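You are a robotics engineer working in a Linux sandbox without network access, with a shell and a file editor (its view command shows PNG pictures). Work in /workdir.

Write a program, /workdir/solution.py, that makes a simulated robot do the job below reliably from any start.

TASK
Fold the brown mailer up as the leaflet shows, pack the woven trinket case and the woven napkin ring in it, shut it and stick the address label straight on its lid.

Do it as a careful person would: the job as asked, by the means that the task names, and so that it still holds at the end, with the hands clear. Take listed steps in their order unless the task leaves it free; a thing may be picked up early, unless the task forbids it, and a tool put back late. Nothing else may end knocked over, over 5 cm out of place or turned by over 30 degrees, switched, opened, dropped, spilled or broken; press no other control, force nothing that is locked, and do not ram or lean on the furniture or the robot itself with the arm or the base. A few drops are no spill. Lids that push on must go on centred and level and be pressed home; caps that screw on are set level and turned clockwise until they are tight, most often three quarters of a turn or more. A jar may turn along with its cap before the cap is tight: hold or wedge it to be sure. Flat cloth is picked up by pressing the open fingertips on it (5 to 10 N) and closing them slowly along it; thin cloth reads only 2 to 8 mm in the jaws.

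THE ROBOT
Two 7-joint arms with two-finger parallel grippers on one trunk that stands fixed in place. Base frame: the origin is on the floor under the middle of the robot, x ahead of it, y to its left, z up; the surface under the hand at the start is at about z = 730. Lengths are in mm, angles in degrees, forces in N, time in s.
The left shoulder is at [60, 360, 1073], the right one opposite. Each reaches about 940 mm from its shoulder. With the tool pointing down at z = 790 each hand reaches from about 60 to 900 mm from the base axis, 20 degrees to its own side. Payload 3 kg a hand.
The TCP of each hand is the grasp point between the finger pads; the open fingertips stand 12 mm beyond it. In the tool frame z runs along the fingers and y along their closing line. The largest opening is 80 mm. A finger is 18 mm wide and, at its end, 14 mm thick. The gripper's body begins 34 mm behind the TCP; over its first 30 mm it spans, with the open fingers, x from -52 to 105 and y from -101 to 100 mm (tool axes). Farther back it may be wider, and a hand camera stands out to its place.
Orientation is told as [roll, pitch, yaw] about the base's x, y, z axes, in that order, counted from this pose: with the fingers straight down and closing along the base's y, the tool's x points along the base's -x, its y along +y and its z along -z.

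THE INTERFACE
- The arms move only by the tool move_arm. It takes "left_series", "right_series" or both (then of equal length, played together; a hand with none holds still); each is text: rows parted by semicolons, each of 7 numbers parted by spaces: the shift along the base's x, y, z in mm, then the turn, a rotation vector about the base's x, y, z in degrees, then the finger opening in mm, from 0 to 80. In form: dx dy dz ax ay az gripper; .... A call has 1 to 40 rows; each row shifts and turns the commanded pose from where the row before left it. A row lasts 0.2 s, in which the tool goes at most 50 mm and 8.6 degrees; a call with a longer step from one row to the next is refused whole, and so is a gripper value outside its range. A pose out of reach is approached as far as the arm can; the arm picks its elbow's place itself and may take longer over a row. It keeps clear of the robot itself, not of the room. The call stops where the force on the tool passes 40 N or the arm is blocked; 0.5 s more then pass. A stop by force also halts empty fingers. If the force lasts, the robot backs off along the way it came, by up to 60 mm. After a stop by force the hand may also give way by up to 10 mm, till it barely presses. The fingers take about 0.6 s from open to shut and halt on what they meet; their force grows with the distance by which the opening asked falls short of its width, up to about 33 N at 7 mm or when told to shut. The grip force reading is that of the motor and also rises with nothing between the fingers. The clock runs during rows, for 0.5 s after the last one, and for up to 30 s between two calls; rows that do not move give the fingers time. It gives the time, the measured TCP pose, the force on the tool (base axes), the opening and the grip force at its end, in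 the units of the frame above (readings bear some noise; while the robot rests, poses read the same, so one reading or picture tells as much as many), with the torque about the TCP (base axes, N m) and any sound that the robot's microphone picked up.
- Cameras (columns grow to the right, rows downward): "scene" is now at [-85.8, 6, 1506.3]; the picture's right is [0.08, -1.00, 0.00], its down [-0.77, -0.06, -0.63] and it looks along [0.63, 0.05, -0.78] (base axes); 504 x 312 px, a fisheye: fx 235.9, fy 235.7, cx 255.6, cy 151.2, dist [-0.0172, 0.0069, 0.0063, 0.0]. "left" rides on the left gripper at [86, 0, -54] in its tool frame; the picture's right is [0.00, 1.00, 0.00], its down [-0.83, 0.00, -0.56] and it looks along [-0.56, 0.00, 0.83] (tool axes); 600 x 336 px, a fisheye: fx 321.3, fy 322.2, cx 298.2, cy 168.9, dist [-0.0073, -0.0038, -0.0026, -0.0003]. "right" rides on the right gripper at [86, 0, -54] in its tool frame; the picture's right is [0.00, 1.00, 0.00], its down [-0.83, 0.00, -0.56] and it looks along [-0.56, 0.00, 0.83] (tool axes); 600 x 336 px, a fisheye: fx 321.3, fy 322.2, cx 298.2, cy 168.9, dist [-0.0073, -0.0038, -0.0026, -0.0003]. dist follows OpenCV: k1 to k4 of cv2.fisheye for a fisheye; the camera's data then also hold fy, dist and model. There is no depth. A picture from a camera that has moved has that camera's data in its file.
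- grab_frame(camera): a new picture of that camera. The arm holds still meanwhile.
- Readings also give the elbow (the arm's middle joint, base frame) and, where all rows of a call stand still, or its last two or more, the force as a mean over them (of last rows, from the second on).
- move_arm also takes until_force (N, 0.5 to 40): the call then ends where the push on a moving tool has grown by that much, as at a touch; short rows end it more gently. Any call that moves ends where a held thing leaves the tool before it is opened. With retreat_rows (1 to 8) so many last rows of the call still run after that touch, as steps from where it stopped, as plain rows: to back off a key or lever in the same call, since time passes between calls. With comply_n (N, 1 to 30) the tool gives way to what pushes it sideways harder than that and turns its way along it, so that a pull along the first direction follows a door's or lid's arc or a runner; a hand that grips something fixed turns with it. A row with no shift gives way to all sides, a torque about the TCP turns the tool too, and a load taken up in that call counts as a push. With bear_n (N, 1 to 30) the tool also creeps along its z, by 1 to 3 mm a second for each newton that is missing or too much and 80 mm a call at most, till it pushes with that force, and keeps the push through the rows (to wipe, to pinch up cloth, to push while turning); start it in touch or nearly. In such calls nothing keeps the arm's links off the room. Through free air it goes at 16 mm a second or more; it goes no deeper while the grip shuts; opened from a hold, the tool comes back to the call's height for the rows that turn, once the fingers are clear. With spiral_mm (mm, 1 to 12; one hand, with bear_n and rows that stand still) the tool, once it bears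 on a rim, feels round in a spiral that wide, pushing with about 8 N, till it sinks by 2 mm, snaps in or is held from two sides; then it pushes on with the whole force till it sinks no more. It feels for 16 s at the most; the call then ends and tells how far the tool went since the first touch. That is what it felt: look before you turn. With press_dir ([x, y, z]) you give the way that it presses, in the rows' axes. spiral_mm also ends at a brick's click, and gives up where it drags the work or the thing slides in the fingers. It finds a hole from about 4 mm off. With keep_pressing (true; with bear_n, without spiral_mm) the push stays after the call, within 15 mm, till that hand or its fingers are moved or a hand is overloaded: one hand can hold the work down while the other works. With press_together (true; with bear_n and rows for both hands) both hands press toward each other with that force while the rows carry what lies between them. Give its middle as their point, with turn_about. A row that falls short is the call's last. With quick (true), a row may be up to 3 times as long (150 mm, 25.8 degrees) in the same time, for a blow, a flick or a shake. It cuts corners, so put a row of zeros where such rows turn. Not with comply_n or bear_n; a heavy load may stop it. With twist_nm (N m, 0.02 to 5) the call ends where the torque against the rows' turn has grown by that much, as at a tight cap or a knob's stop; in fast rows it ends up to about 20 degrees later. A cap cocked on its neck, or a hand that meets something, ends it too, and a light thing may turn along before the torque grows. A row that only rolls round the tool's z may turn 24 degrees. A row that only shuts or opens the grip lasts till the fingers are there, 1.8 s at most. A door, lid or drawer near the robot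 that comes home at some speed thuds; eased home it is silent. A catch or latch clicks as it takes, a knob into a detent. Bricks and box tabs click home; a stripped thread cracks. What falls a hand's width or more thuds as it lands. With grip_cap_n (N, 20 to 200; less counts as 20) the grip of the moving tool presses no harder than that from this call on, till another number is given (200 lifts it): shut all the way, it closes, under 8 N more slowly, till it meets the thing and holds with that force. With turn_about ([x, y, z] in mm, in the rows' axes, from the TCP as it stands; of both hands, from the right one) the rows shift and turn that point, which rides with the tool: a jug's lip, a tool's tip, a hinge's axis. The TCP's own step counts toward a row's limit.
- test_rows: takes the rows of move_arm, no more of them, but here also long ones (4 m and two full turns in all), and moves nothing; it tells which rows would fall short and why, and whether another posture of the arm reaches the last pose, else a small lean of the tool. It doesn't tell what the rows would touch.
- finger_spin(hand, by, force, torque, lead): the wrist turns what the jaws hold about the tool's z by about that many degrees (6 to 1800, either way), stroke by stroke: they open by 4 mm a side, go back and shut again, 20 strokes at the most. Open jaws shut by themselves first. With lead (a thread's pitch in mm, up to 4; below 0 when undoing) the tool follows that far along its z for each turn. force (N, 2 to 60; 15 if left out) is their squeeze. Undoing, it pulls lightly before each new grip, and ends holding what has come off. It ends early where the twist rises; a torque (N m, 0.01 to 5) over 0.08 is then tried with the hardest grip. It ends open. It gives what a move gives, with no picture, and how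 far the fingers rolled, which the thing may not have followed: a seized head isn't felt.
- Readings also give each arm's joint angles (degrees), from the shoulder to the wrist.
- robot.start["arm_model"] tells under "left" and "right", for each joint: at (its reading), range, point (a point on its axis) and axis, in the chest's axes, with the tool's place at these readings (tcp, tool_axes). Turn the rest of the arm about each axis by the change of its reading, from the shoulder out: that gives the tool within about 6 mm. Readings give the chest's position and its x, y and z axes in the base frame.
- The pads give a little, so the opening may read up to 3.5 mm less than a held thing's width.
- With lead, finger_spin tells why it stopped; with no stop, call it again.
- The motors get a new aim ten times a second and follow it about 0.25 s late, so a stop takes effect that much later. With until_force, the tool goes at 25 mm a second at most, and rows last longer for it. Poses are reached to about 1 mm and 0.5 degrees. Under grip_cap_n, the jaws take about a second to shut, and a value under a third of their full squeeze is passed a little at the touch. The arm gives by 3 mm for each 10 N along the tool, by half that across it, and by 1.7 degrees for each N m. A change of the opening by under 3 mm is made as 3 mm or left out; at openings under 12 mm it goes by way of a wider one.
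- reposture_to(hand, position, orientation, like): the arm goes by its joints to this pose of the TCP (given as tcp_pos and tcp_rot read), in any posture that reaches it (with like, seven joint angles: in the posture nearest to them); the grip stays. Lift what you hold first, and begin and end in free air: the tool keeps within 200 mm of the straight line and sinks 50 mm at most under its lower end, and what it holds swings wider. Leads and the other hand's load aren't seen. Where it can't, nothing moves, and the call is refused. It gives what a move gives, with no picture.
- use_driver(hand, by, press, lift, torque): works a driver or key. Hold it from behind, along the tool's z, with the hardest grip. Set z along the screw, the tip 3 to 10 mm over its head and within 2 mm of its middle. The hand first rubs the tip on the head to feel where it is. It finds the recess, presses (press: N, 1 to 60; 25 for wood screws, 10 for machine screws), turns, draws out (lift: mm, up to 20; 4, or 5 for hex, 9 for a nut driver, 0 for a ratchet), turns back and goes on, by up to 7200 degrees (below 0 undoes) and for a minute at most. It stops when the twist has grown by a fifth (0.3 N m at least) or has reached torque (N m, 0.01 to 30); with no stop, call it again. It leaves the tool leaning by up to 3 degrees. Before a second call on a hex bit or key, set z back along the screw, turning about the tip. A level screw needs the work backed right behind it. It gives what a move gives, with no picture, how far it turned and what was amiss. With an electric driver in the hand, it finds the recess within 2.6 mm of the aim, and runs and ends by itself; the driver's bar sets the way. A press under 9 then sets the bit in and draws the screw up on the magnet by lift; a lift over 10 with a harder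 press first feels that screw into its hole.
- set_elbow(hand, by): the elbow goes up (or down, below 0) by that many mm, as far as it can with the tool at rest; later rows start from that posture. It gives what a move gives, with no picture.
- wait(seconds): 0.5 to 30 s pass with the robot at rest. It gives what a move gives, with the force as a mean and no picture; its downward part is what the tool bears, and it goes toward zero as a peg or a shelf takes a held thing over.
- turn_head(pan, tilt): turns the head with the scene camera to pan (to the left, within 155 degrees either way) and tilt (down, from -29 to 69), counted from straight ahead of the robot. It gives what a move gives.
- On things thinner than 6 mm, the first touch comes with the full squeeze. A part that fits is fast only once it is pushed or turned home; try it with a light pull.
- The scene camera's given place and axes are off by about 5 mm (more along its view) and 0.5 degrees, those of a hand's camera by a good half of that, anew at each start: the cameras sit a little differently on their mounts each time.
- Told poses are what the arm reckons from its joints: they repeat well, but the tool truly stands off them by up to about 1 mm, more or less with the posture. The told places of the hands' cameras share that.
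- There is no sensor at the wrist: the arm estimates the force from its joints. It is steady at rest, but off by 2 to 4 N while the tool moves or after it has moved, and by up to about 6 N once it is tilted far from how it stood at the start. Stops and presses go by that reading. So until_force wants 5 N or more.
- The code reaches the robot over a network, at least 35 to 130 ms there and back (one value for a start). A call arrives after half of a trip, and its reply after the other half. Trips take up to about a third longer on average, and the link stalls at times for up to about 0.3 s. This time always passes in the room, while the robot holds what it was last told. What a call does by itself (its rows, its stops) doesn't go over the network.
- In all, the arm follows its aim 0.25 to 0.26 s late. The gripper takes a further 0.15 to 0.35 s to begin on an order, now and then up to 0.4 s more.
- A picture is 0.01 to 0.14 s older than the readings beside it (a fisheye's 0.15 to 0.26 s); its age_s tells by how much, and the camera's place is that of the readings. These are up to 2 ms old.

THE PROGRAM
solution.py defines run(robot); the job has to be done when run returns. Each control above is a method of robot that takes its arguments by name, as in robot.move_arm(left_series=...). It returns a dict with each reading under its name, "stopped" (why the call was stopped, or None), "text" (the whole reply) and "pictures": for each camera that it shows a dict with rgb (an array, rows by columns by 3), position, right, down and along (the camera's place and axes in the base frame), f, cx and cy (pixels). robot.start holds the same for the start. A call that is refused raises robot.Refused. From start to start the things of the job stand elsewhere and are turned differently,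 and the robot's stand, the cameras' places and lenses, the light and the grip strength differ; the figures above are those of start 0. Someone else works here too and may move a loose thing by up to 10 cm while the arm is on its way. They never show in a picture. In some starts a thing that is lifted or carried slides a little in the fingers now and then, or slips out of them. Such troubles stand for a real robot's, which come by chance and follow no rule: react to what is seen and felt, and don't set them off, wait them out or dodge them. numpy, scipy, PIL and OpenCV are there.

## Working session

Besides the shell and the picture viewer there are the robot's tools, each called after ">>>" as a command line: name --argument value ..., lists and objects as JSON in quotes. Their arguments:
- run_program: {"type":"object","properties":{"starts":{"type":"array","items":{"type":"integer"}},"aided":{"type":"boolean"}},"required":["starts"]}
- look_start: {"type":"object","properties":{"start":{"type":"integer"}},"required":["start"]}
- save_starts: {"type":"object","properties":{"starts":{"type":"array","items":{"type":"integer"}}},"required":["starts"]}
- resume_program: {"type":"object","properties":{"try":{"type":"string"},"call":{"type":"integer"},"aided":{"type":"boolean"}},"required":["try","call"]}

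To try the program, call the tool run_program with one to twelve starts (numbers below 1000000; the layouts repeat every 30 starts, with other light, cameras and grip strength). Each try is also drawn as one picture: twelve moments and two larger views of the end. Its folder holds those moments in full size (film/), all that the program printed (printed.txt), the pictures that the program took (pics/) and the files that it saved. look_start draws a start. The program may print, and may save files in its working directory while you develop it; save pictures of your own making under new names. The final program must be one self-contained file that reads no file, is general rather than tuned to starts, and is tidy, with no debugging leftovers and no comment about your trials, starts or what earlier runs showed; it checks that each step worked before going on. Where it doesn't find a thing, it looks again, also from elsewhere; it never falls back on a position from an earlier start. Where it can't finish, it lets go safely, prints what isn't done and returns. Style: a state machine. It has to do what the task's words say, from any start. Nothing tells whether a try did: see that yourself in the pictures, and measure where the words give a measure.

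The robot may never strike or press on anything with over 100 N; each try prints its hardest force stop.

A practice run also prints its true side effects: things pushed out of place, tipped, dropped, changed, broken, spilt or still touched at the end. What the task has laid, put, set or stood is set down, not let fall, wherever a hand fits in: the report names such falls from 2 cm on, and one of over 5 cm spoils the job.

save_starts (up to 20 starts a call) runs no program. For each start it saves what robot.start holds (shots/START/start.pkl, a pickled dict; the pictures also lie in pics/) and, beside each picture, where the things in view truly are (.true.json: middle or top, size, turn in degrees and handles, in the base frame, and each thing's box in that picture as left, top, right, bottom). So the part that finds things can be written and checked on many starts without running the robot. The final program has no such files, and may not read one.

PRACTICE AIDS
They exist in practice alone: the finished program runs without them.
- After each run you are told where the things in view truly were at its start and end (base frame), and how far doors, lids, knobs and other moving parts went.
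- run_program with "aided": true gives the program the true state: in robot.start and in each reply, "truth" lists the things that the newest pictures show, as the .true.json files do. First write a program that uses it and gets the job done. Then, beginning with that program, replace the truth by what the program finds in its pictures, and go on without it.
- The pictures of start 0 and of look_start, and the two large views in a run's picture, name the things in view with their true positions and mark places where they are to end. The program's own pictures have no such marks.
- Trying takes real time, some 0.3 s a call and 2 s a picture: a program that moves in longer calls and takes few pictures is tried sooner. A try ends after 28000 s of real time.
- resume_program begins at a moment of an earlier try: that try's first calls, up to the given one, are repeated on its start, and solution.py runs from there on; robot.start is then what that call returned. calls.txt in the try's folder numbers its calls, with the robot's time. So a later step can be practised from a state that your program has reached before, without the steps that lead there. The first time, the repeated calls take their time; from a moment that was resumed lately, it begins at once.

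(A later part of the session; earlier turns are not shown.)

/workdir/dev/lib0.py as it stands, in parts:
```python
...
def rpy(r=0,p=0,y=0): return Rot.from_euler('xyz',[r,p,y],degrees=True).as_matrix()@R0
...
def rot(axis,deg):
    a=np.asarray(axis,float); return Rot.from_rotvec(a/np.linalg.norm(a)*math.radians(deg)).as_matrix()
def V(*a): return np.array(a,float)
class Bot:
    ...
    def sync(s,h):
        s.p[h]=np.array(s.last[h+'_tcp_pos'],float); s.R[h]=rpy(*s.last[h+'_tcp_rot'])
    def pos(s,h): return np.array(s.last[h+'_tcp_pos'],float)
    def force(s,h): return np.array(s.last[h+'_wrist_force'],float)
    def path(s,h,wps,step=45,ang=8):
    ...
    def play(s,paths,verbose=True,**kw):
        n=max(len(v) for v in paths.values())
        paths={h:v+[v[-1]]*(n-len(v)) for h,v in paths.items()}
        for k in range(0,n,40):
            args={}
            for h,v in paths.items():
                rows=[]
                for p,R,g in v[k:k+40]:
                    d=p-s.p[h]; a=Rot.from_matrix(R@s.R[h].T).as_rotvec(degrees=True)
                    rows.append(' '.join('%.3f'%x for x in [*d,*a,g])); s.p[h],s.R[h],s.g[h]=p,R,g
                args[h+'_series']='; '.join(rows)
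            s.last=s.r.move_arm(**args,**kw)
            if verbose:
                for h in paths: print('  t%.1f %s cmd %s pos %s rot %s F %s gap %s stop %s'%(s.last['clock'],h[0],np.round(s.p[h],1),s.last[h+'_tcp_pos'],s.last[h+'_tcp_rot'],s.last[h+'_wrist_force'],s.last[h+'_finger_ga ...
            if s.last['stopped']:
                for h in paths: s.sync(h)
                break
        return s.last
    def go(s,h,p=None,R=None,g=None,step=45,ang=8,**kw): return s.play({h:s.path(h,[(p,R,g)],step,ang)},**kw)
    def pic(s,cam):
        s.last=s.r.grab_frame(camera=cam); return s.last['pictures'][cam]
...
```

View /workdir/pics/a.png

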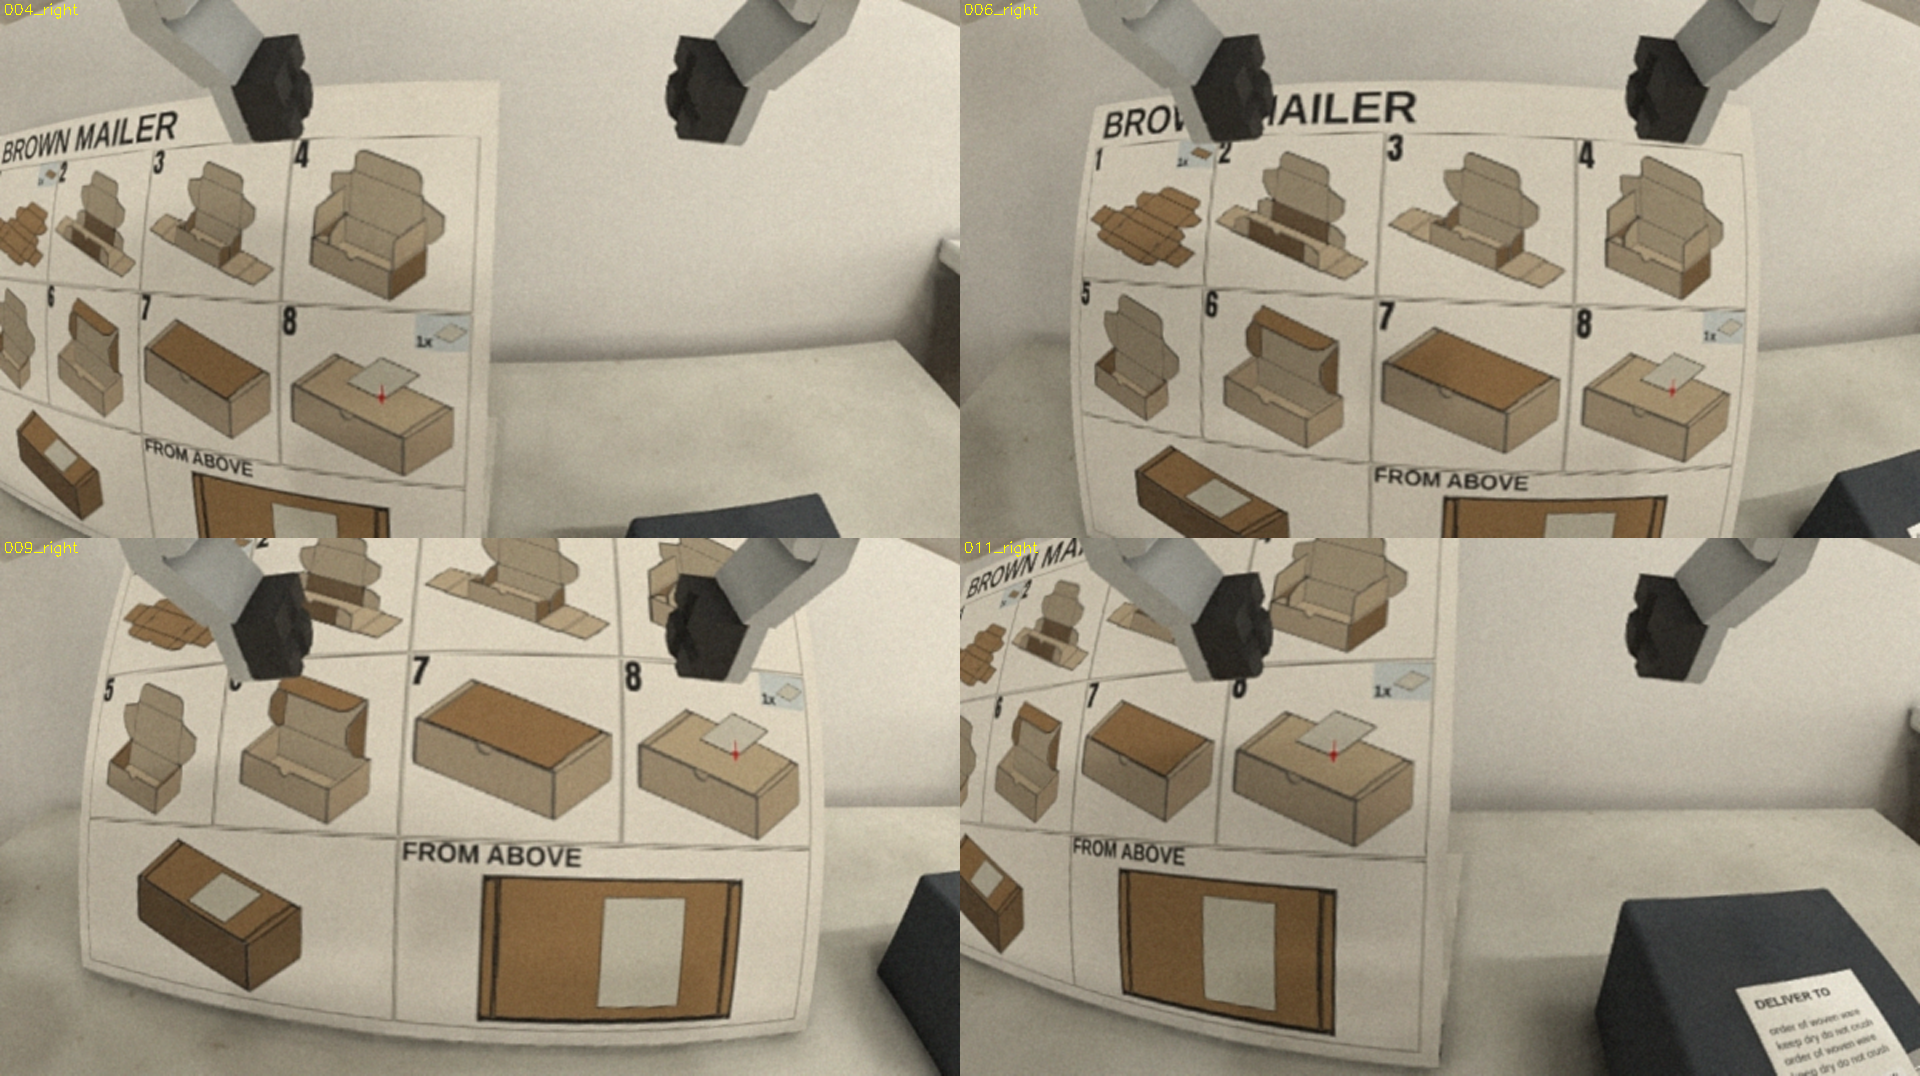

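View /workdir/pics/b.png

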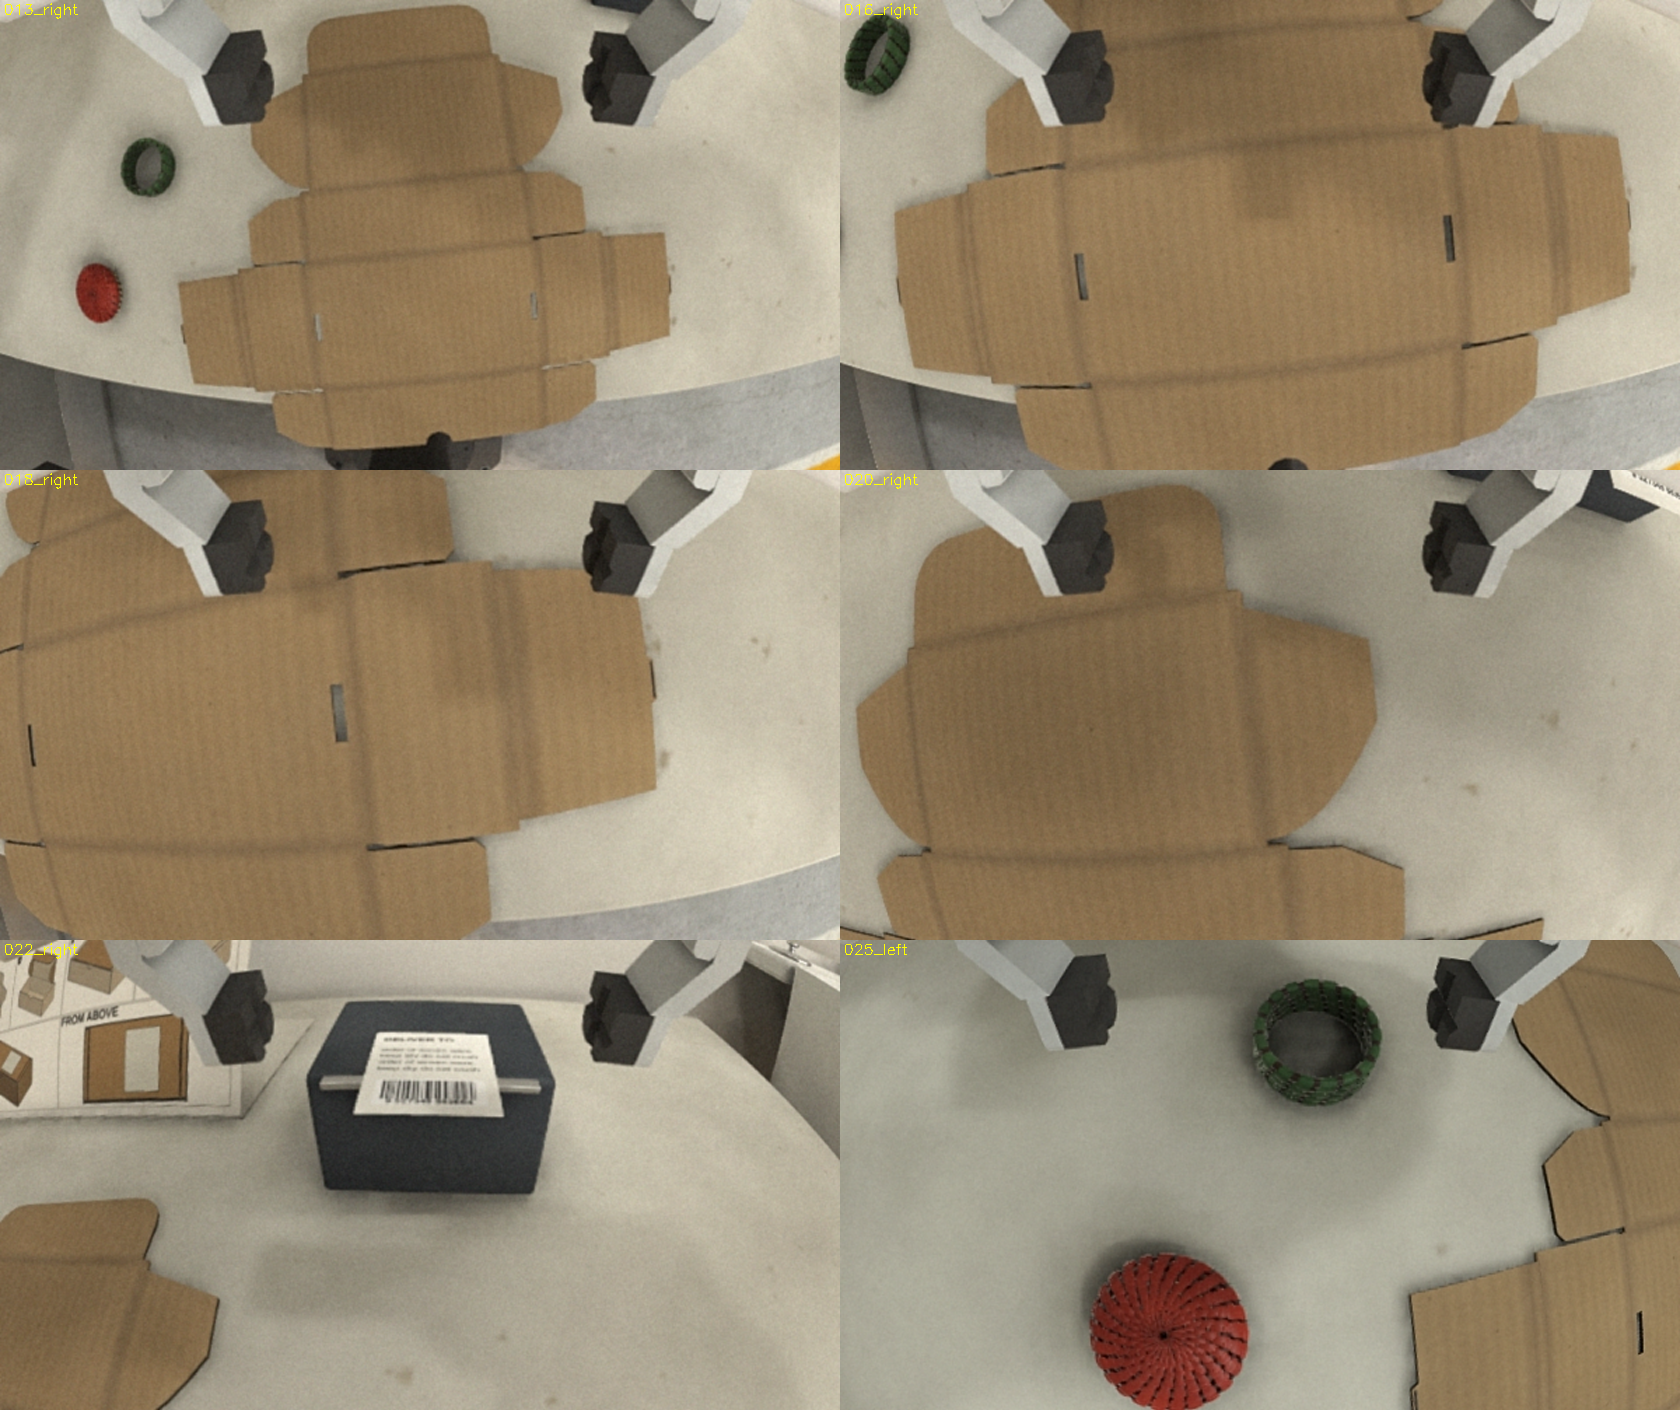

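```bash
cd /workdir; cat > dev/cam.py <<'E'
import numpy as np, cv2, json
def load(f):
    c=json.load(open(f[:-4]+'.json')); c['rgb']=cv2.imread(f)[...,::-1].copy()
    for k in('position','right','down','along','dist'): c[k]=np.array(c[k],float)
    return c
def project(c,P):
    d=np.asarray(P,float)-c['position']; x=d@c['right'];y=d@c['down'];z=d@c['along']
    r=np.hypot(x,y)+1e-9; th=np.arctan2(r,z); k=c['dist']; t2=th*th
    td=th*(1+t2*(k[0]+t2*(k[1]+t2*(k[2]+t2*k[3]))))
    td=np.where(th>1.35,10,td)
    return np.stack([c['cx']+c['f']*td*x/r,c['cy']+c['fy']*td*y/r],-1)
def ray(c,uv):
    uv=np.asarray(uv,float); x=(uv[...,0]-c['cx'])/c['f'];y=(uv[...,1]-c['cy'])/c['fy']; td=np.hypot(x,y)+1e-12; th=td.copy();k=c['dist']
    for i in range(8):
        t2=th*th; th=td/(1+t2*(k[0]+t2*(k[1]+t2*(k[2]+t2*k[3]))))
    s=np.sin(th)/td
    return (x*s)[...,None]*c['right']+(y*s)[...,None]*c['down']+np.cos(th)[...,None]*c['along']
def onz(c,uv,z):
    d=ray(c,uv); return c['position']+d*((z-c['position'][2])/d[...,2])[...,None]
def rect(c,o,ex,ey,ur,vr,s):
    u=np.arange(ur[0],ur[1],1/s);v=np.arange(vr[1],vr[0],-1/s)
    P=np.asarray(o,float)+u[None,:,None]*np.asarray(ex)+v[:,None,None]*np.asarray(ey)
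    m=project(c,P).astype(np.float32)
    return cv2.remap(c['rgb'],m[...,0],m[...,1],cv2.INTER_CUBIC)
def grid(im,ur,vr,s,st=20):
    im=im.copy()
    for u in range(int(np.ceil(ur[0]/st))*st,int(ur[1]),st):
        x=int((u-ur[0])*s); im[:,x]=im[:,x]*0.7+np.array([0,0,255])*0.3; cv2.putText(im,str(u),(x+1,10),0,0.35,(255,0,0),1)
    for v in range(int(np.ceil(vr[0]/st))*st+st,int(vr[1]),st):
        y=int((vr[1]-v)*s); im[y]=im[y]*0.7+np.array([0,0,255])*0.3; cv2.putText(im,str(v),(1,y-1),0,0.35,(255,0,0),1)
    return im
E
cat > dev/r1.py <<'E'
from cam import *
import json
a=np.radians(-84.2); ex=np.array([np.cos(a),np.sin(a),0]);ey=np.array([-np.sin(a),np.cos(a),0])
o=[410,-30,733]
P='../runs/003_start0/pics/'
im=grid(rect(load(P+'013_right.png'),o,ex,ey,(-240,240),(-130,280),3),(-240,240),(-130,280),3)
cv2.imwrite('../pics/a.png',im[...,::-1])
i1=rect(load(P+'018_right.png'),o,ex,ey,(40,230),(-115,110),5)
i2=rect(load(P+'020_right.png'),o,ex,ey,(0,160),(45,270),5)
cv2.imwrite('../pics/b.png',np.hstack([grid(i1,(40,230),(-115,110),5,10),grid(i2,(0,160),(45,270),5,10)])[...,::-1])
# hinge stats
acc={}
for i in range(30):
    T={}
    for c in ['scene','left','right']:
        for t in json.load(open(f'../shots/{i}/pics/000_{c}.true.json'))['things']: T[t['name']]=t
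    m=T['brown mailer']; c=np.array(m['centre'][:2]); 
    y=np.radians(m['yaw'])
    if 'brown mailer right inner wall' in T and 'brown mailer left inner wall' in T:
        d=np.array(T['brown mailer right inner wall']['centre'])-T['brown mailer left inner wall']['centre']; y=np.arctan2(d[1],d[0])
    Rm=np.array([[np.cos(y),np.sin(y)],[-np.sin(y),np.cos(y)]])
    for n,t in T.items():
        if 'pivot' in t: acc.setdefault(n,[]).append([*Rm@(t['pivot'][:2]-c),*Rm@(t['centre'][:2]-c),t['pivot'][2]])
for n,v in sorted(acc.items()): print(n,len(v),np.round(np.mean(v,0),1))
E
cd dev; python3 r1.py
```

```text
brown mailer back wall 22 [-0.00e+00  5.15e+01 -1.00e-01  8.02e+01  7.31e+02]
brown mailer front wall 10 [ 2.00e-01 -5.14e+01 -1.00e-01 -7.97e+01  7.31e+02]
brown mailer left back ear 18 [ -90.    80.8 -112.4   78.6  731. ]
brown mailer left front ear 13 [ -89.8  -80.9 -112.3  -78.7  731. ]
brown mailer left inner wall 24 [-1.571e+02 -1.000e-01 -1.849e+02 -0.000e+00  7.310e+02]
brown mailer left lid wing 16 [ -82.1  156.7 -102.8  158.7  731. ]
brown mailer left outer wall 19 [-9.33e+01 -1.00e-01 -1.22e+02 -0.00e+00  7.31e+02]
brown mailer left wall top 22 [-1.502e+02  1.000e-01 -1.539e+02  1.000e-01  7.310e+02]
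brown mailer lid 20 [-0.000e+00  1.085e+02 -1.000e-01  1.583e+02  7.310e+02]
brown mailer right back ear 24 [ 89.9  80.8 112.4  78.5 731. ]
brown mailer right front ear 13 [ 89.7 -80.6 112.4 -78.6 731. ]
brown mailer right inner wall 18 [1.571e+02 0.000e+00 1.848e+02 1.000e-01 7.310e+02]
brown mailer right lid wing 23 [ 82.  156.8 102.6 159.  731. ]
brown mailer right outer wall 21 [ 9.34e+01 -0.00e+00  1.22e+02 -1.00e-01  7.31e+02]
brown mailer right wall top 21 [ 1.504e+02 -1.000e-01  1.538e+02 -1.000e-01  7.310e+02]
brown mailer tuck flap 15 [-2.000e-01  2.082e+02  0.000e+00  2.331e+02  7.310e+02]
```

View /workdir/pics/a.png

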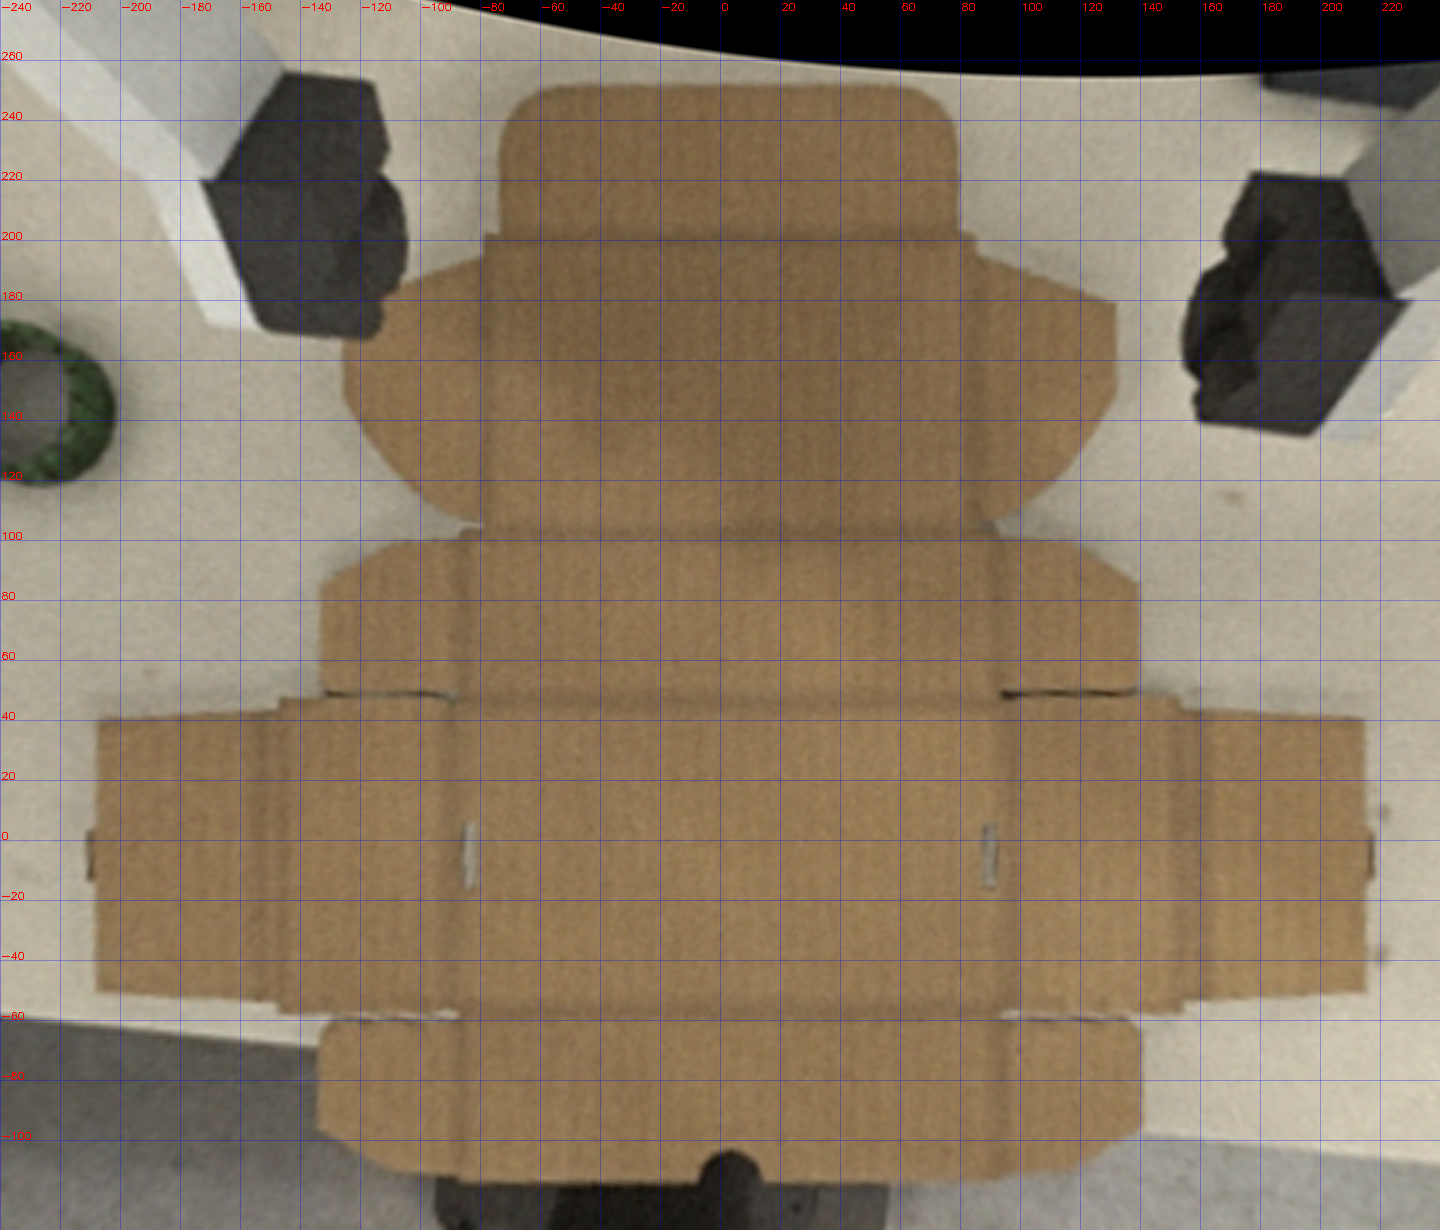

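View /workdir/pics/b.png

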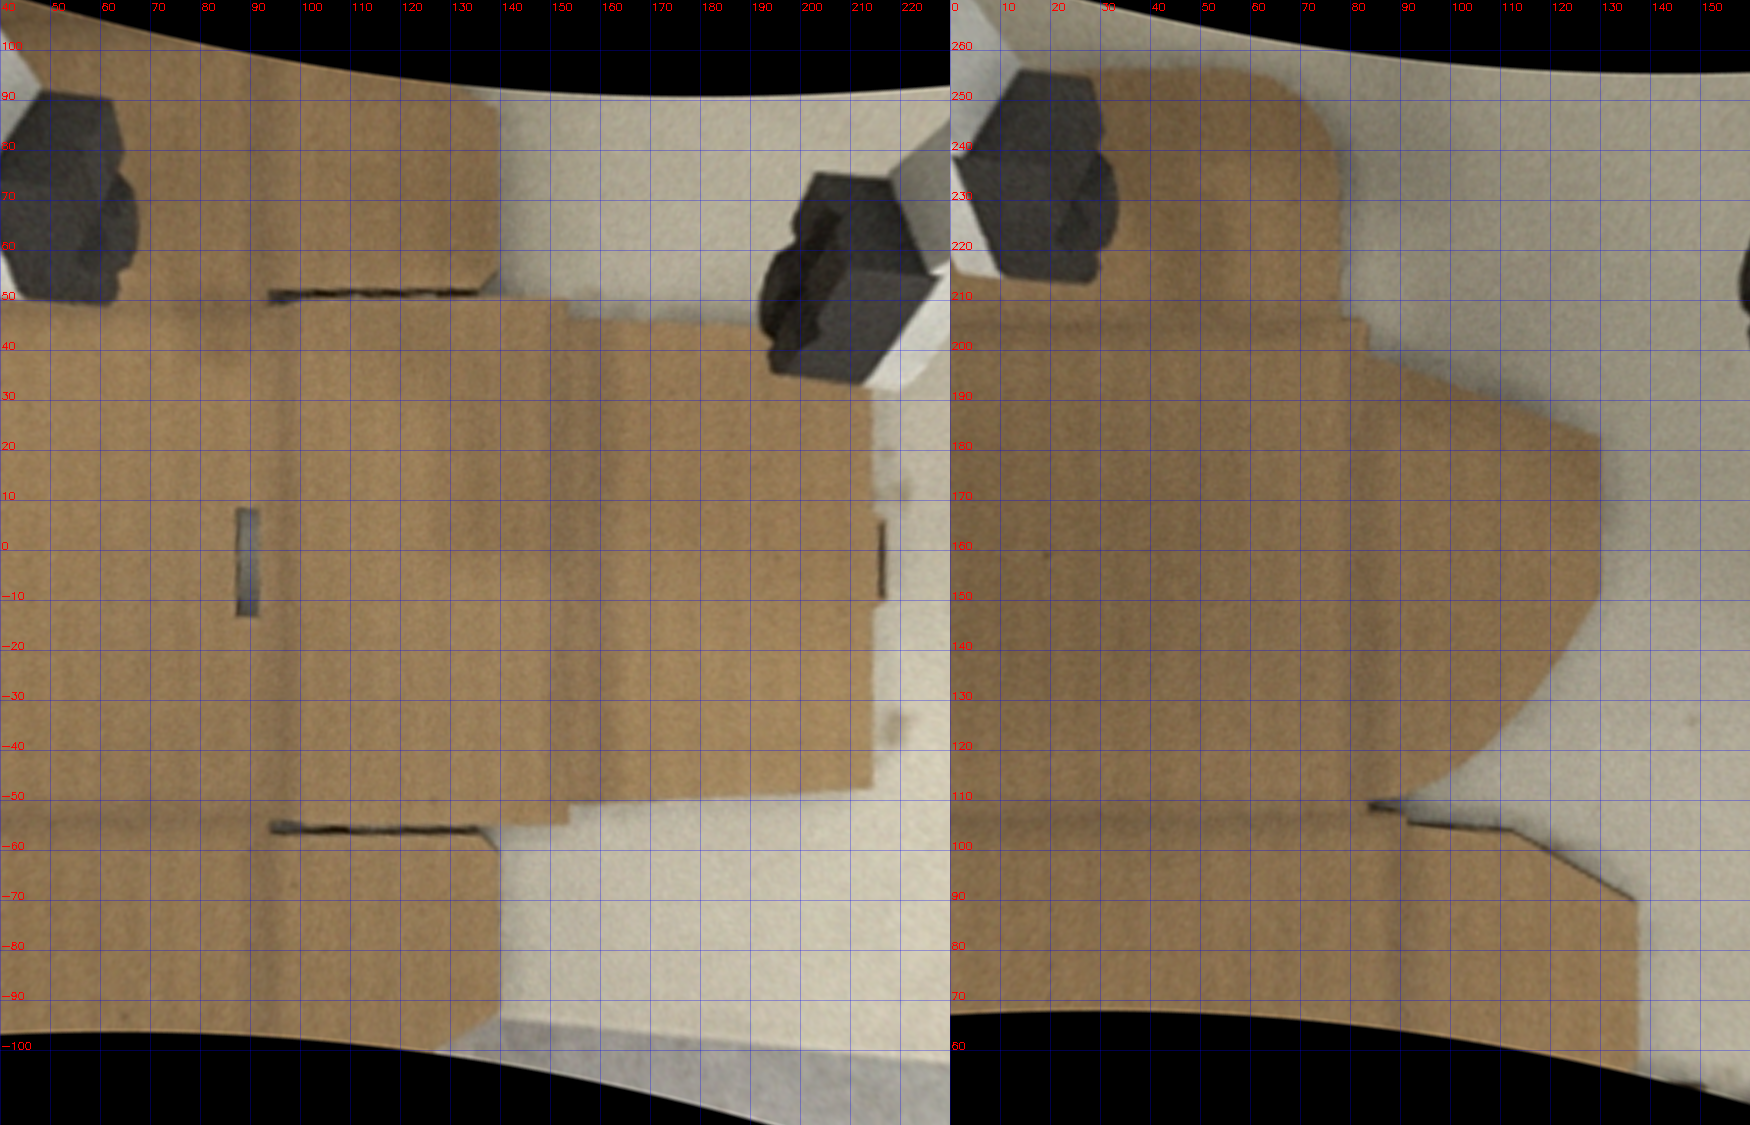

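```bash
cd /workdir/dev; cat >> lib0.py <<'E'
SH={'brown mailer ':'','right ':'R','left ':'L',' wall':'','wall ':'','lid wing':'wing','tuck flap':'tuck',' ear':'Ear'}
def short(n):
    for a,c in SH.items(): n=n.replace(a,c)
    return n
class Tr:
    def __init__(s): s.T={}
    def upd(s,rep):
        s.fresh=set()
        for t in rep.get('truth') or []: s.T[t['name']]=t; s.fresh.add(t['name'])
    def show(s,rep,tag=''):
        s.upd(rep); m=s.T.get('brown mailer')
        print(tag,'| box',m['centre'],m['yaw'],m['tilt'],'' if 'brown mailer' in s.fresh else '(old)',' '.join('%s=%.0f'%(short(n),t['now']) for n,t in sorted(s.T.items()) if 'now' in t and n in s.fresh))
E
cat > e2.py <<'E'
def run(robot):
    b=Bot(robot); T=Tr(); t0=time.time()
    h='right'
    b.go(h,[480,-380,900],rpy(),0,verbose=False)
    for r,p in [(0,0),(0,15),(0,30),(0,45),(0,-15),(0,-30),(10,0),(20,0),(-10,0),(-20,0),(0,0)]:
        b.go(h,[480,-380,775],None,verbose=False)
        b.go(h,[480,-380,775],rpy(r,p,0),verbose=False)
        b.go(h,[480,-380,755],None,verbose=False)
        f0=b.force(h)
        b.go(h,[480,-380,730],None,step=1.5,until_force=6,verbose=False)
        z1=b.pos(h)[2];f1=b.force(h); st=b.last['stopped']
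        out=[]
        for k in range(3):
            b.go(h,b.p[h]-V(0,0,1.5),verbose=False); out.append((round(b.p[h][2],1),b.pos(h)[2].item(),b.force(h)[2].item()))
        print(r,p,'f0',f0,'stop',z1,f1,str(st)[:20],[tuple(float(x) for x in o) for o in out],round(time.time()-t0))
    print(b.last['text'])
    b.go(h,[480,-380,900],rpy(),0,verbose=False)
    T.show(b.last,'nopic')
    b.pic('scene'); T.show(b.last,'scene');print(round(time.time()-t0,1))
    b.pic('right'); T.show(b.last,'right');print(round(time.time()-t0,1))
E
cat lib0.py e2.py > ../solution.py
```

```text
(no output)
```

>>> run_program --starts '[0]' --aided true

```text
start 0: the program ran to its end; ended at 94 s after 81 calls; force stops 0; side effects: none; picture: runs/004_start0/film.png
truly, at the start (base frame, mm): brown mailer middle [410.0, -30.0, 731.0], turned -84.0 degrees; woven trinket case middle [421.0, 275.0, 741.0], turned -167.0 degrees; brown mailer inside top [414.0, -30.0, 733.0], turned -84.0 degrees; woven napkin ring middle [534.0, 216.0, 740.0], turned 26.0 degrees; address label middle [689.0, -242.0, 805.0], turned -92.0 degrees; label feeder middle [732.0, -243.0, 767.0], turned -92.0 degrees; brown mailer right lid wing middle [578.0, -116.0, 731.0], turned to 0.0 degrees (shut 90.0, open 0.0); brown mailer right back ear middle [499.0, -134.0, 731.0], turned to 0.0 degrees (shut 90.0, open 0.0); brown mailer right inner wall middle [429.0, -214.0, 731.0], turned to -0.0 degrees (shut 90.0, open 0.0); brown mailer right wall top middle [425.0, -183.0, 731.0], turned to -0.0 degrees (shut 90.0, open 0.0); brown mailer right outer wall middle [422.0, -152.0, 731.0], turned to -0.0 degrees (shut 90.0, open 0.0); brown mailer lid middle [567.0, -14.0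, 731.0], turned to -0.0 degrees (shut 90.0, open 0.0); brown mailer tuck flap middle [642.0, -6.0, 731.0], turned to -0.0 degrees (shut 90.0, open 0.0); brown mailer back wall middle [489.0, -22.0, 731.0], turned to -0.0 degrees (shut 90.0, open 0.0); brown mailer right front ear middle [343.0, -150.0, 731.0], turned to -0.0 degrees (shut 90.0, open 0.0); brown mailer left lid wing middle [557.0, 88.0, 731.0], turned to 0.0 degrees (shut 90.0, open 0.0)
truly, at the end (base frame, mm): brown mailer middle [410.0, -30.0, 731.0], turned -84.0 degrees; woven trinket case middle [421.0, 275.0, 741.0], turned -167.0 degrees; brown mailer inside top [414.0, -30.0, 733.0], turned -84.0 degrees; woven napkin ring middle [534.0, 216.0, 740.0], turned 26.0 degrees; address label middle [689.0, -242.0, 805.0], turned -92.0 degrees; brown mailer right inner wall middle [429.0, -214.0, 731.0], turned to -0.0 degrees (shut 90.0, open 0.0); brown mailer right wall top middle [425.0, -183.0, 731.0], turned to -0.0 degrees (shut 90.0, open 0.0); brown mailer right outer wall middle [422.0, -152.0, 731.0], turned to -0.0 degrees (shut 90.0, open 0.0); brown mailer right back ear middle [499.0, -134.0, 731.0], turned to 0.0 degrees (shut 90.0, open 0.0); label feeder middle [732.0, -243.0, 767.0], turned -92.0 degrees; brown mailer right front ear middle [343.0, -150.0, 731.0], turned to -0.0 degrees (shut 90.0, open 0.0); brown mailer right lid wing middle [578.0, -116.0, 731.0], turned to 0.0 degrees (shut 90.0, open 0.0); brown mailer left lid wing middle [557.0, 88.0, 731.0], turned to 0.0 degrees (shut 90.0, open 0.0); leaflet middle [871.0, 95.0, 863.0], turned -95.0 degrees; brown mailer back wall middle [489.0, -22.0, 731.0], turned to -0.0 degrees (shut 90.0, open 0.0); brown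 mailer left back ear middle [476.0, 89.0, 731.0], turned to 0.0 degrees (shut 90.0, open 0.0)
truly, parts that move: brown mailer right lid wing turns from 90 (shut) to 0 (open) degrees: 0 at the start, 0 to 0 on the way, 0 at the end; brown mailer right back ear turns from 90 (shut) to 0 (open) degrees: 0 at the start, 0 to 0 on the way, 0 at the end; brown mailer right inner wall turns from 90 (shut) to 0 (open) degrees: -0 at the start, -0 to -0 on the way, -0 at the end; brown mailer right wall top turns from 90 (shut) to 0 (open) degrees: -0 at the start, -0 to -0 on the way, -0 at the end; brown mailer right outer wall turns from 90 (shut) to 0 (open) degrees: -0 at the start, -0 to -0 on the way, -0 at the end; brown mailer lid turns from 90 (shut) to 0 (open) degrees: -0 at the start, -0 to -0 on the way, -0 at the end; brown mailer tuck flap turns from 90 (shut) to 0 (open) degrees: -0 at the start, -0 to -0 on the way, -0 at the end; brown mailer back wall turns from 90 (shut) to 0 (open) degrees: -0 at the start, -0 to -0 on the way, -0 at the end
9)] 9
0 15 f0 [-2.1 -1.5  1.9] stop 744.5 [-0.7  0.5  2.2] stopped in row 9 (ri [(743.0, 744.5, 5.2), (741.5, 744.5, 10.4), (740.0, 744.5, 14.0)] 18
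0 30 f0 [-1.   0.5  2.3] stop 745.4 [-1.7  1.4  2.1] stopped in row 9 (ri [(743.9, 745.4, 4.6), (742.4, 745.4, 11.0), (740.9, 745.4, 14.3)] 25
0 45 f0 [-1.8  1.5  1.6] stop 745.2 [-2.2  0.5  3.6] stopped in row 8 (ri [(743.7, 745.2, 6.8), (742.2, 745.1, 12.9), (740.7, 745.1, 16.8)] 33
0 -15 f0 [-0.7 -1.4  1.9] stop 744.4 [-1.9 -1.6  3.4] stopped in row 10 (r [(742.9, 744.4, 7.7), (741.4, 744.4, 10.6), (739.9, 744.4, 15.5)] 43
0 -30 f0 [-0.4 -1.9  2. ] stop 762.8 [-0.4 -0.6  2.2] None [(728.5, 761.5, 2.4), (727.0, 759.8, 2.1), (725.5, 758.8, 2.1)] 51
10 0 f0 [-1.4 -0.9  1.1] stop 761.7 [-0.5 -0.6  2.4] None [(728.5, 760.8, 3.1), (727.0, 758.9, 3.8), (725.5, 758.0, 3.1)] 60
20 0 f0 [-0.9  1.   2.2] stop 761.9 [-1.5 -0.4  3.8] None [(728.5, 760.3, 2.5), (727.0, 758.8, 2.4), (725.5, 757.2, 2.9)] 70
-10 0 f0 [-0.4 -1.7  1.4] stop 761.0 [-0.9 -1.3  2.4] None [(728.5, 759.8, 2.6), (727.0, 758.3, 2.6), (725.5, 756.7, 1.8)] 79
-20 0 f0 [-0.2 -0.5  0.6] stop 761.1 [ 0.5 -0.5  1.8] None [(728.5, 759.7, 1.4), (727.0, 758.0, 0.8), (725.5, 757.0, 1.1)] 89
0 0 f0 [-1.7  0.1  1.1] stop 760.9 [-0.2  0.5  2.1] None [(728.5, 758.6, 1.6), (727.0, 757.9, 1.9), (725.5, 756.4, 2.3)] 99
clock: 92.6
left_tcp_pos: [624.7, 314.6, 1047.3]
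left_tcp_rot: [0.1, 0.0, -0.1]
left_wrist_force: [1.7, -1.0, 0.3]
left_torque: [0.03, 0.05, -0.09]
left_finger_gap: 79.9
left_grasp_force: 0.1
left_joint angles: [5.5, 4.5, -0.9, 116.6, 0.0, 59.0, 4.5]
left_elbow: [166.9, 351.0, 1382.0]
right_tcp_pos: [482.3, -380.1, 756.4]
right_tcp_rot: [0.1, 5.3, -0.3]
right_wrist_force: [-0.5, -0.2, 2.3]
right_torque: [0.16, -0.1, 0.25]
right_finger_gap: 0.0
right_grasp_force: 25.7
right_joint angles: [-29.1, 25.4, 20.6, 144.5, -29.9, 19.4, 19.3]
right_elbow: [253.2, -433.8, 1325.2]
right joints allow a turn about the tool's z of: [170.0, -250.0]
chest position: [0.1, 0.0, 1073.0]
chest axes: [[1.0, 0.0, 0.0], [0.0, 1.0, 0.0], [0.0, 0.0, 1.0]]
head pan, tilt: [4.4, 50.9]
nopic | box [410.0, -30.0, 731.0] -84.0 0  back=-0 LbackEar=0 Lwing=0 RbackEar=0 RfrontEar=-0 Rinner=-0 Rwing=0 Router=-0 Rtop=-0
scene | box [410.0, -30.0, 731.0] -84.0 0  back=-0 LbackEar=0 Lwing=0 RbackEar=0 RfrontEar=-0 Rinner=-0 Rwing=0 Router=-0 Rtop=-0
101.9
right | box [410.0, -30.0, 731.0] -84.0 0  back=-0 LbackEar=0 Lwing=0 RbackEar=0 RfrontEar=-0 Rinner=-0 Rwing=0 Router=-0 Rtop=-0
103.2
```

```bash
cd /workdir; cat runs/$(ls runs | tail -1)/printed.txt
```

```text
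0 0 f0 [ 0.3 -0.1  2.2] stop 742.5 [-1.   0.8  2.4] stopped in row 11 (r [(741.0, 742.4, 5.8), (739.5, 742.4, 11.0), (738.0, 742.4, 13.9)] 9
0 15 f0 [-2.1 -1.5  1.9] stop 744.5 [-0.7  0.5  2.2] stopped in row 9 (ri [(743.0, 744.5, 5.2), (741.5, 744.5, 10.4), (740.0, 744.5, 14.0)] 18
0 30 f0 [-1.   0.5  2.3] stop 745.4 [-1.7  1.4  2.1] stopped in row 9 (ri [(743.9, 745.4, 4.6), (742.4, 745.4, 11.0), (740.9, 745.4, 14.3)] 25
0 45 f0 [-1.8  1.5  1.6] stop 745.2 [-2.2  0.5  3.6] stopped in row 8 (ri [(743.7, 745.2, 6.8), (742.2, 745.1, 12.9), (740.7, 745.1, 16.8)] 33
0 -15 f0 [-0.7 -1.4  1.9] stop 744.4 [-1.9 -1.6  3.4] stopped in row 10 (r [(742.9, 744.4, 7.7), (741.4, 744.4, 10.6), (739.9, 744.4, 15.5)] 43
0 -30 f0 [-0.4 -1.9  2. ] stop 762.8 [-0.4 -0.6  2.2] None [(728.5, 761.5, 2.4), (727.0, 759.8, 2.1), (725.5, 758.8, 2.1)] 51
10 0 f0 [-1.4 -0.9  1.1] stop 761.7 [-0.5 -0.6  2.4] None [(728.5, 760.8, 3.1), (727.0, 758.9, 3.8), (725.5, 758.0, 3.1)] 60
20 0 f0 [-0.9  1.   2.2] stop 761.9 [-1.5 -0.4  3.8] None [(728.5, 760.3, 2.5), (727.0, 758.8, 2.4), (725.5, 757.2, 2.9)] 70
-10 0 f0 [-0.4 -1.7  1.4] stop 761.0 [-0.9 -1.3  2.4] None [(728.5, 759.8, 2.6), (727.0, 758.3, 2.6), (725.5, 756.7, 1.8)] 79
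-20 0 f0 [-0.2 -0.5  0.6] stop 761.1 [ 0.5 -0.5  1.8] None [(728.5, 759.7, 1.4), (727.0, 758.0, 0.8), (725.5, 757.0, 1.1)] 89
0 0 f0 [-1.7  0.1  1.1] stop 760.9 [-0.2  0.5  2.1] None [(728.5, 758.6, 1.6), (727.0, 757.9, 1.9), (725.5, 756.4, 2.3)] 99
clock: 92.6
left_tcp_pos: [624.7, 314.6, 1047.3]
left_tcp_rot: [0.1, 0.0, -0.1]
left_wrist_force: [1.7, -1.0, 0.3]
left_torque: [0.03, 0.05, -0.09]
left_finger_gap: 79.9
left_grasp_force: 0.1
left_joint angles: [5.5, 4.5, -0.9, 116.6, 0.0, 59.0, 4.5]
left_elbow: [166.9, 351.0, 1382.0]
right_tcp_pos: [482.3, -380.1, 756.4]
right_tcp_rot: [0.1, 5.3, -0.3]
right_wrist_force: [-0.5, -0.2, 2.3]
right_torque: [0.16, -0.1, 0.25]
right_finger_gap: 0.0
right_grasp_force: 25.7
right_joint angles: [-29.1, 25.4, 20.6, 144.5, -29.9, 19.4, 19.3]
right_elbow: [253.2, -433.8, 1325.2]
right joints allow a turn about the tool's z of: [170.0, -250.0]
chest position: [0.1, 0.0, 1073.0]
chest axes: [[1.0, 0.0, 0.0], [0.0, 1.0, 0.0], [0.0, 0.0, 1.0]]
head pan, tilt: [4.4, 50.9]
nopic | box [410.0, -30.0, 731.0] -84.0 0  back=-0 LbackEar=0 Lwing=0 RbackEar=0 RfrontEar=-0 Rinner=-0 Rwing=0 Router=-0 Rtop=-0
scene | box [410.0, -30.0, 731.0] -84.0 0  back=-0 LbackEar=0 Lwing=0 RbackEar=0 RfrontEar=-0 Rinner=-0 Rwing=0 Router=-0 Rtop=-0
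101.9
right | box [410.0, -30.0, 731.0] -84.0 0  back=-0 LbackEar=0 Lwing=0 RbackEar=0 RfrontEar=-0 Rinner=-0 Rwing=0 Router=-0 Rtop=-0
103.2
```

```bash
cd /workdir/dev; python3 - <<'E'
s=open('lib0.py').read()
s=s.replace("""            if s.last['stopped']:
""","""            extra=[l for l in s.last['text'].split('\\n') if not l.startswith(('clock','left_','right_','chest','head','left joints','right joints'))]
            if extra: print('   !!',extra)
            if any('short' in l for l in extra):
                for h in paths: s.sync(h)
            if s.last['stopped']:
""")
s+='''
class Frame:
    def __init__(s,x,y,yaw,z=730.):
        s.o=V(x,y,z); s.psi=yaw+90; s.M=rot([0,0,1],yaw)
    def p(s,u,v,w): return s.o+s.M@V(u,v,w)
    def R(s,r=0,p=0,y=0): return rot([0,0,1],s.psi)@rpy(r,p,y)
def frame(T):
    m=T.T['brown mailer']; return Frame(m['centre'][0],m['centre'][1],m['yaw'])
'''
open('lib0.py','w').write(s)
E
cat > e3.py <<'E'
def run(robot):
    b=Bot(robot); T=Tr(); T.upd(robot.start); F=Frame(410,-30,-84.2)
    L,R='left','right'
    def S(tag): T.show(b.last,tag+' Fr%s Fl%s'%(b.force(R),b.force(L)))
    def go(h,u,v,w,Rm=None,g=None,**k): return b.go(h,F.p(u,v,w),Rm,g,verbose=False,**k)
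    b.play({L:b.path(L,[(F.p(-70,0,150),F.R(0,0,-90),50)]),R:b.path(R,[(F.p(235,0,150),F.R(0,0,90),40)])})
    b.pic(R); b.pic(L)
    go(L,-70,0,25); go(L,-70,0,11.5,step=3); S('hold')
    go(R,230,0,25); go(R,230,0,12.7,step=3); S('down')
    go(R,219,0,12.7,step=1); S('push')
    Lh=212-93.3
    for th in [3,6,10,15,20,30]:
        t=math.radians(th)
        go(R,93.3+(Lh-2-th*0.1)*math.cos(t)+9,0,12.7+Lh*math.sin(t),step=2); S('th%d'%th)
    b.pic(L); b.pic(R); b.pic('scene')
    go(R,260,0,100); S('rel')
E
cat lib0.py e3.py > ../solution.py
```

```text
(no output)
```

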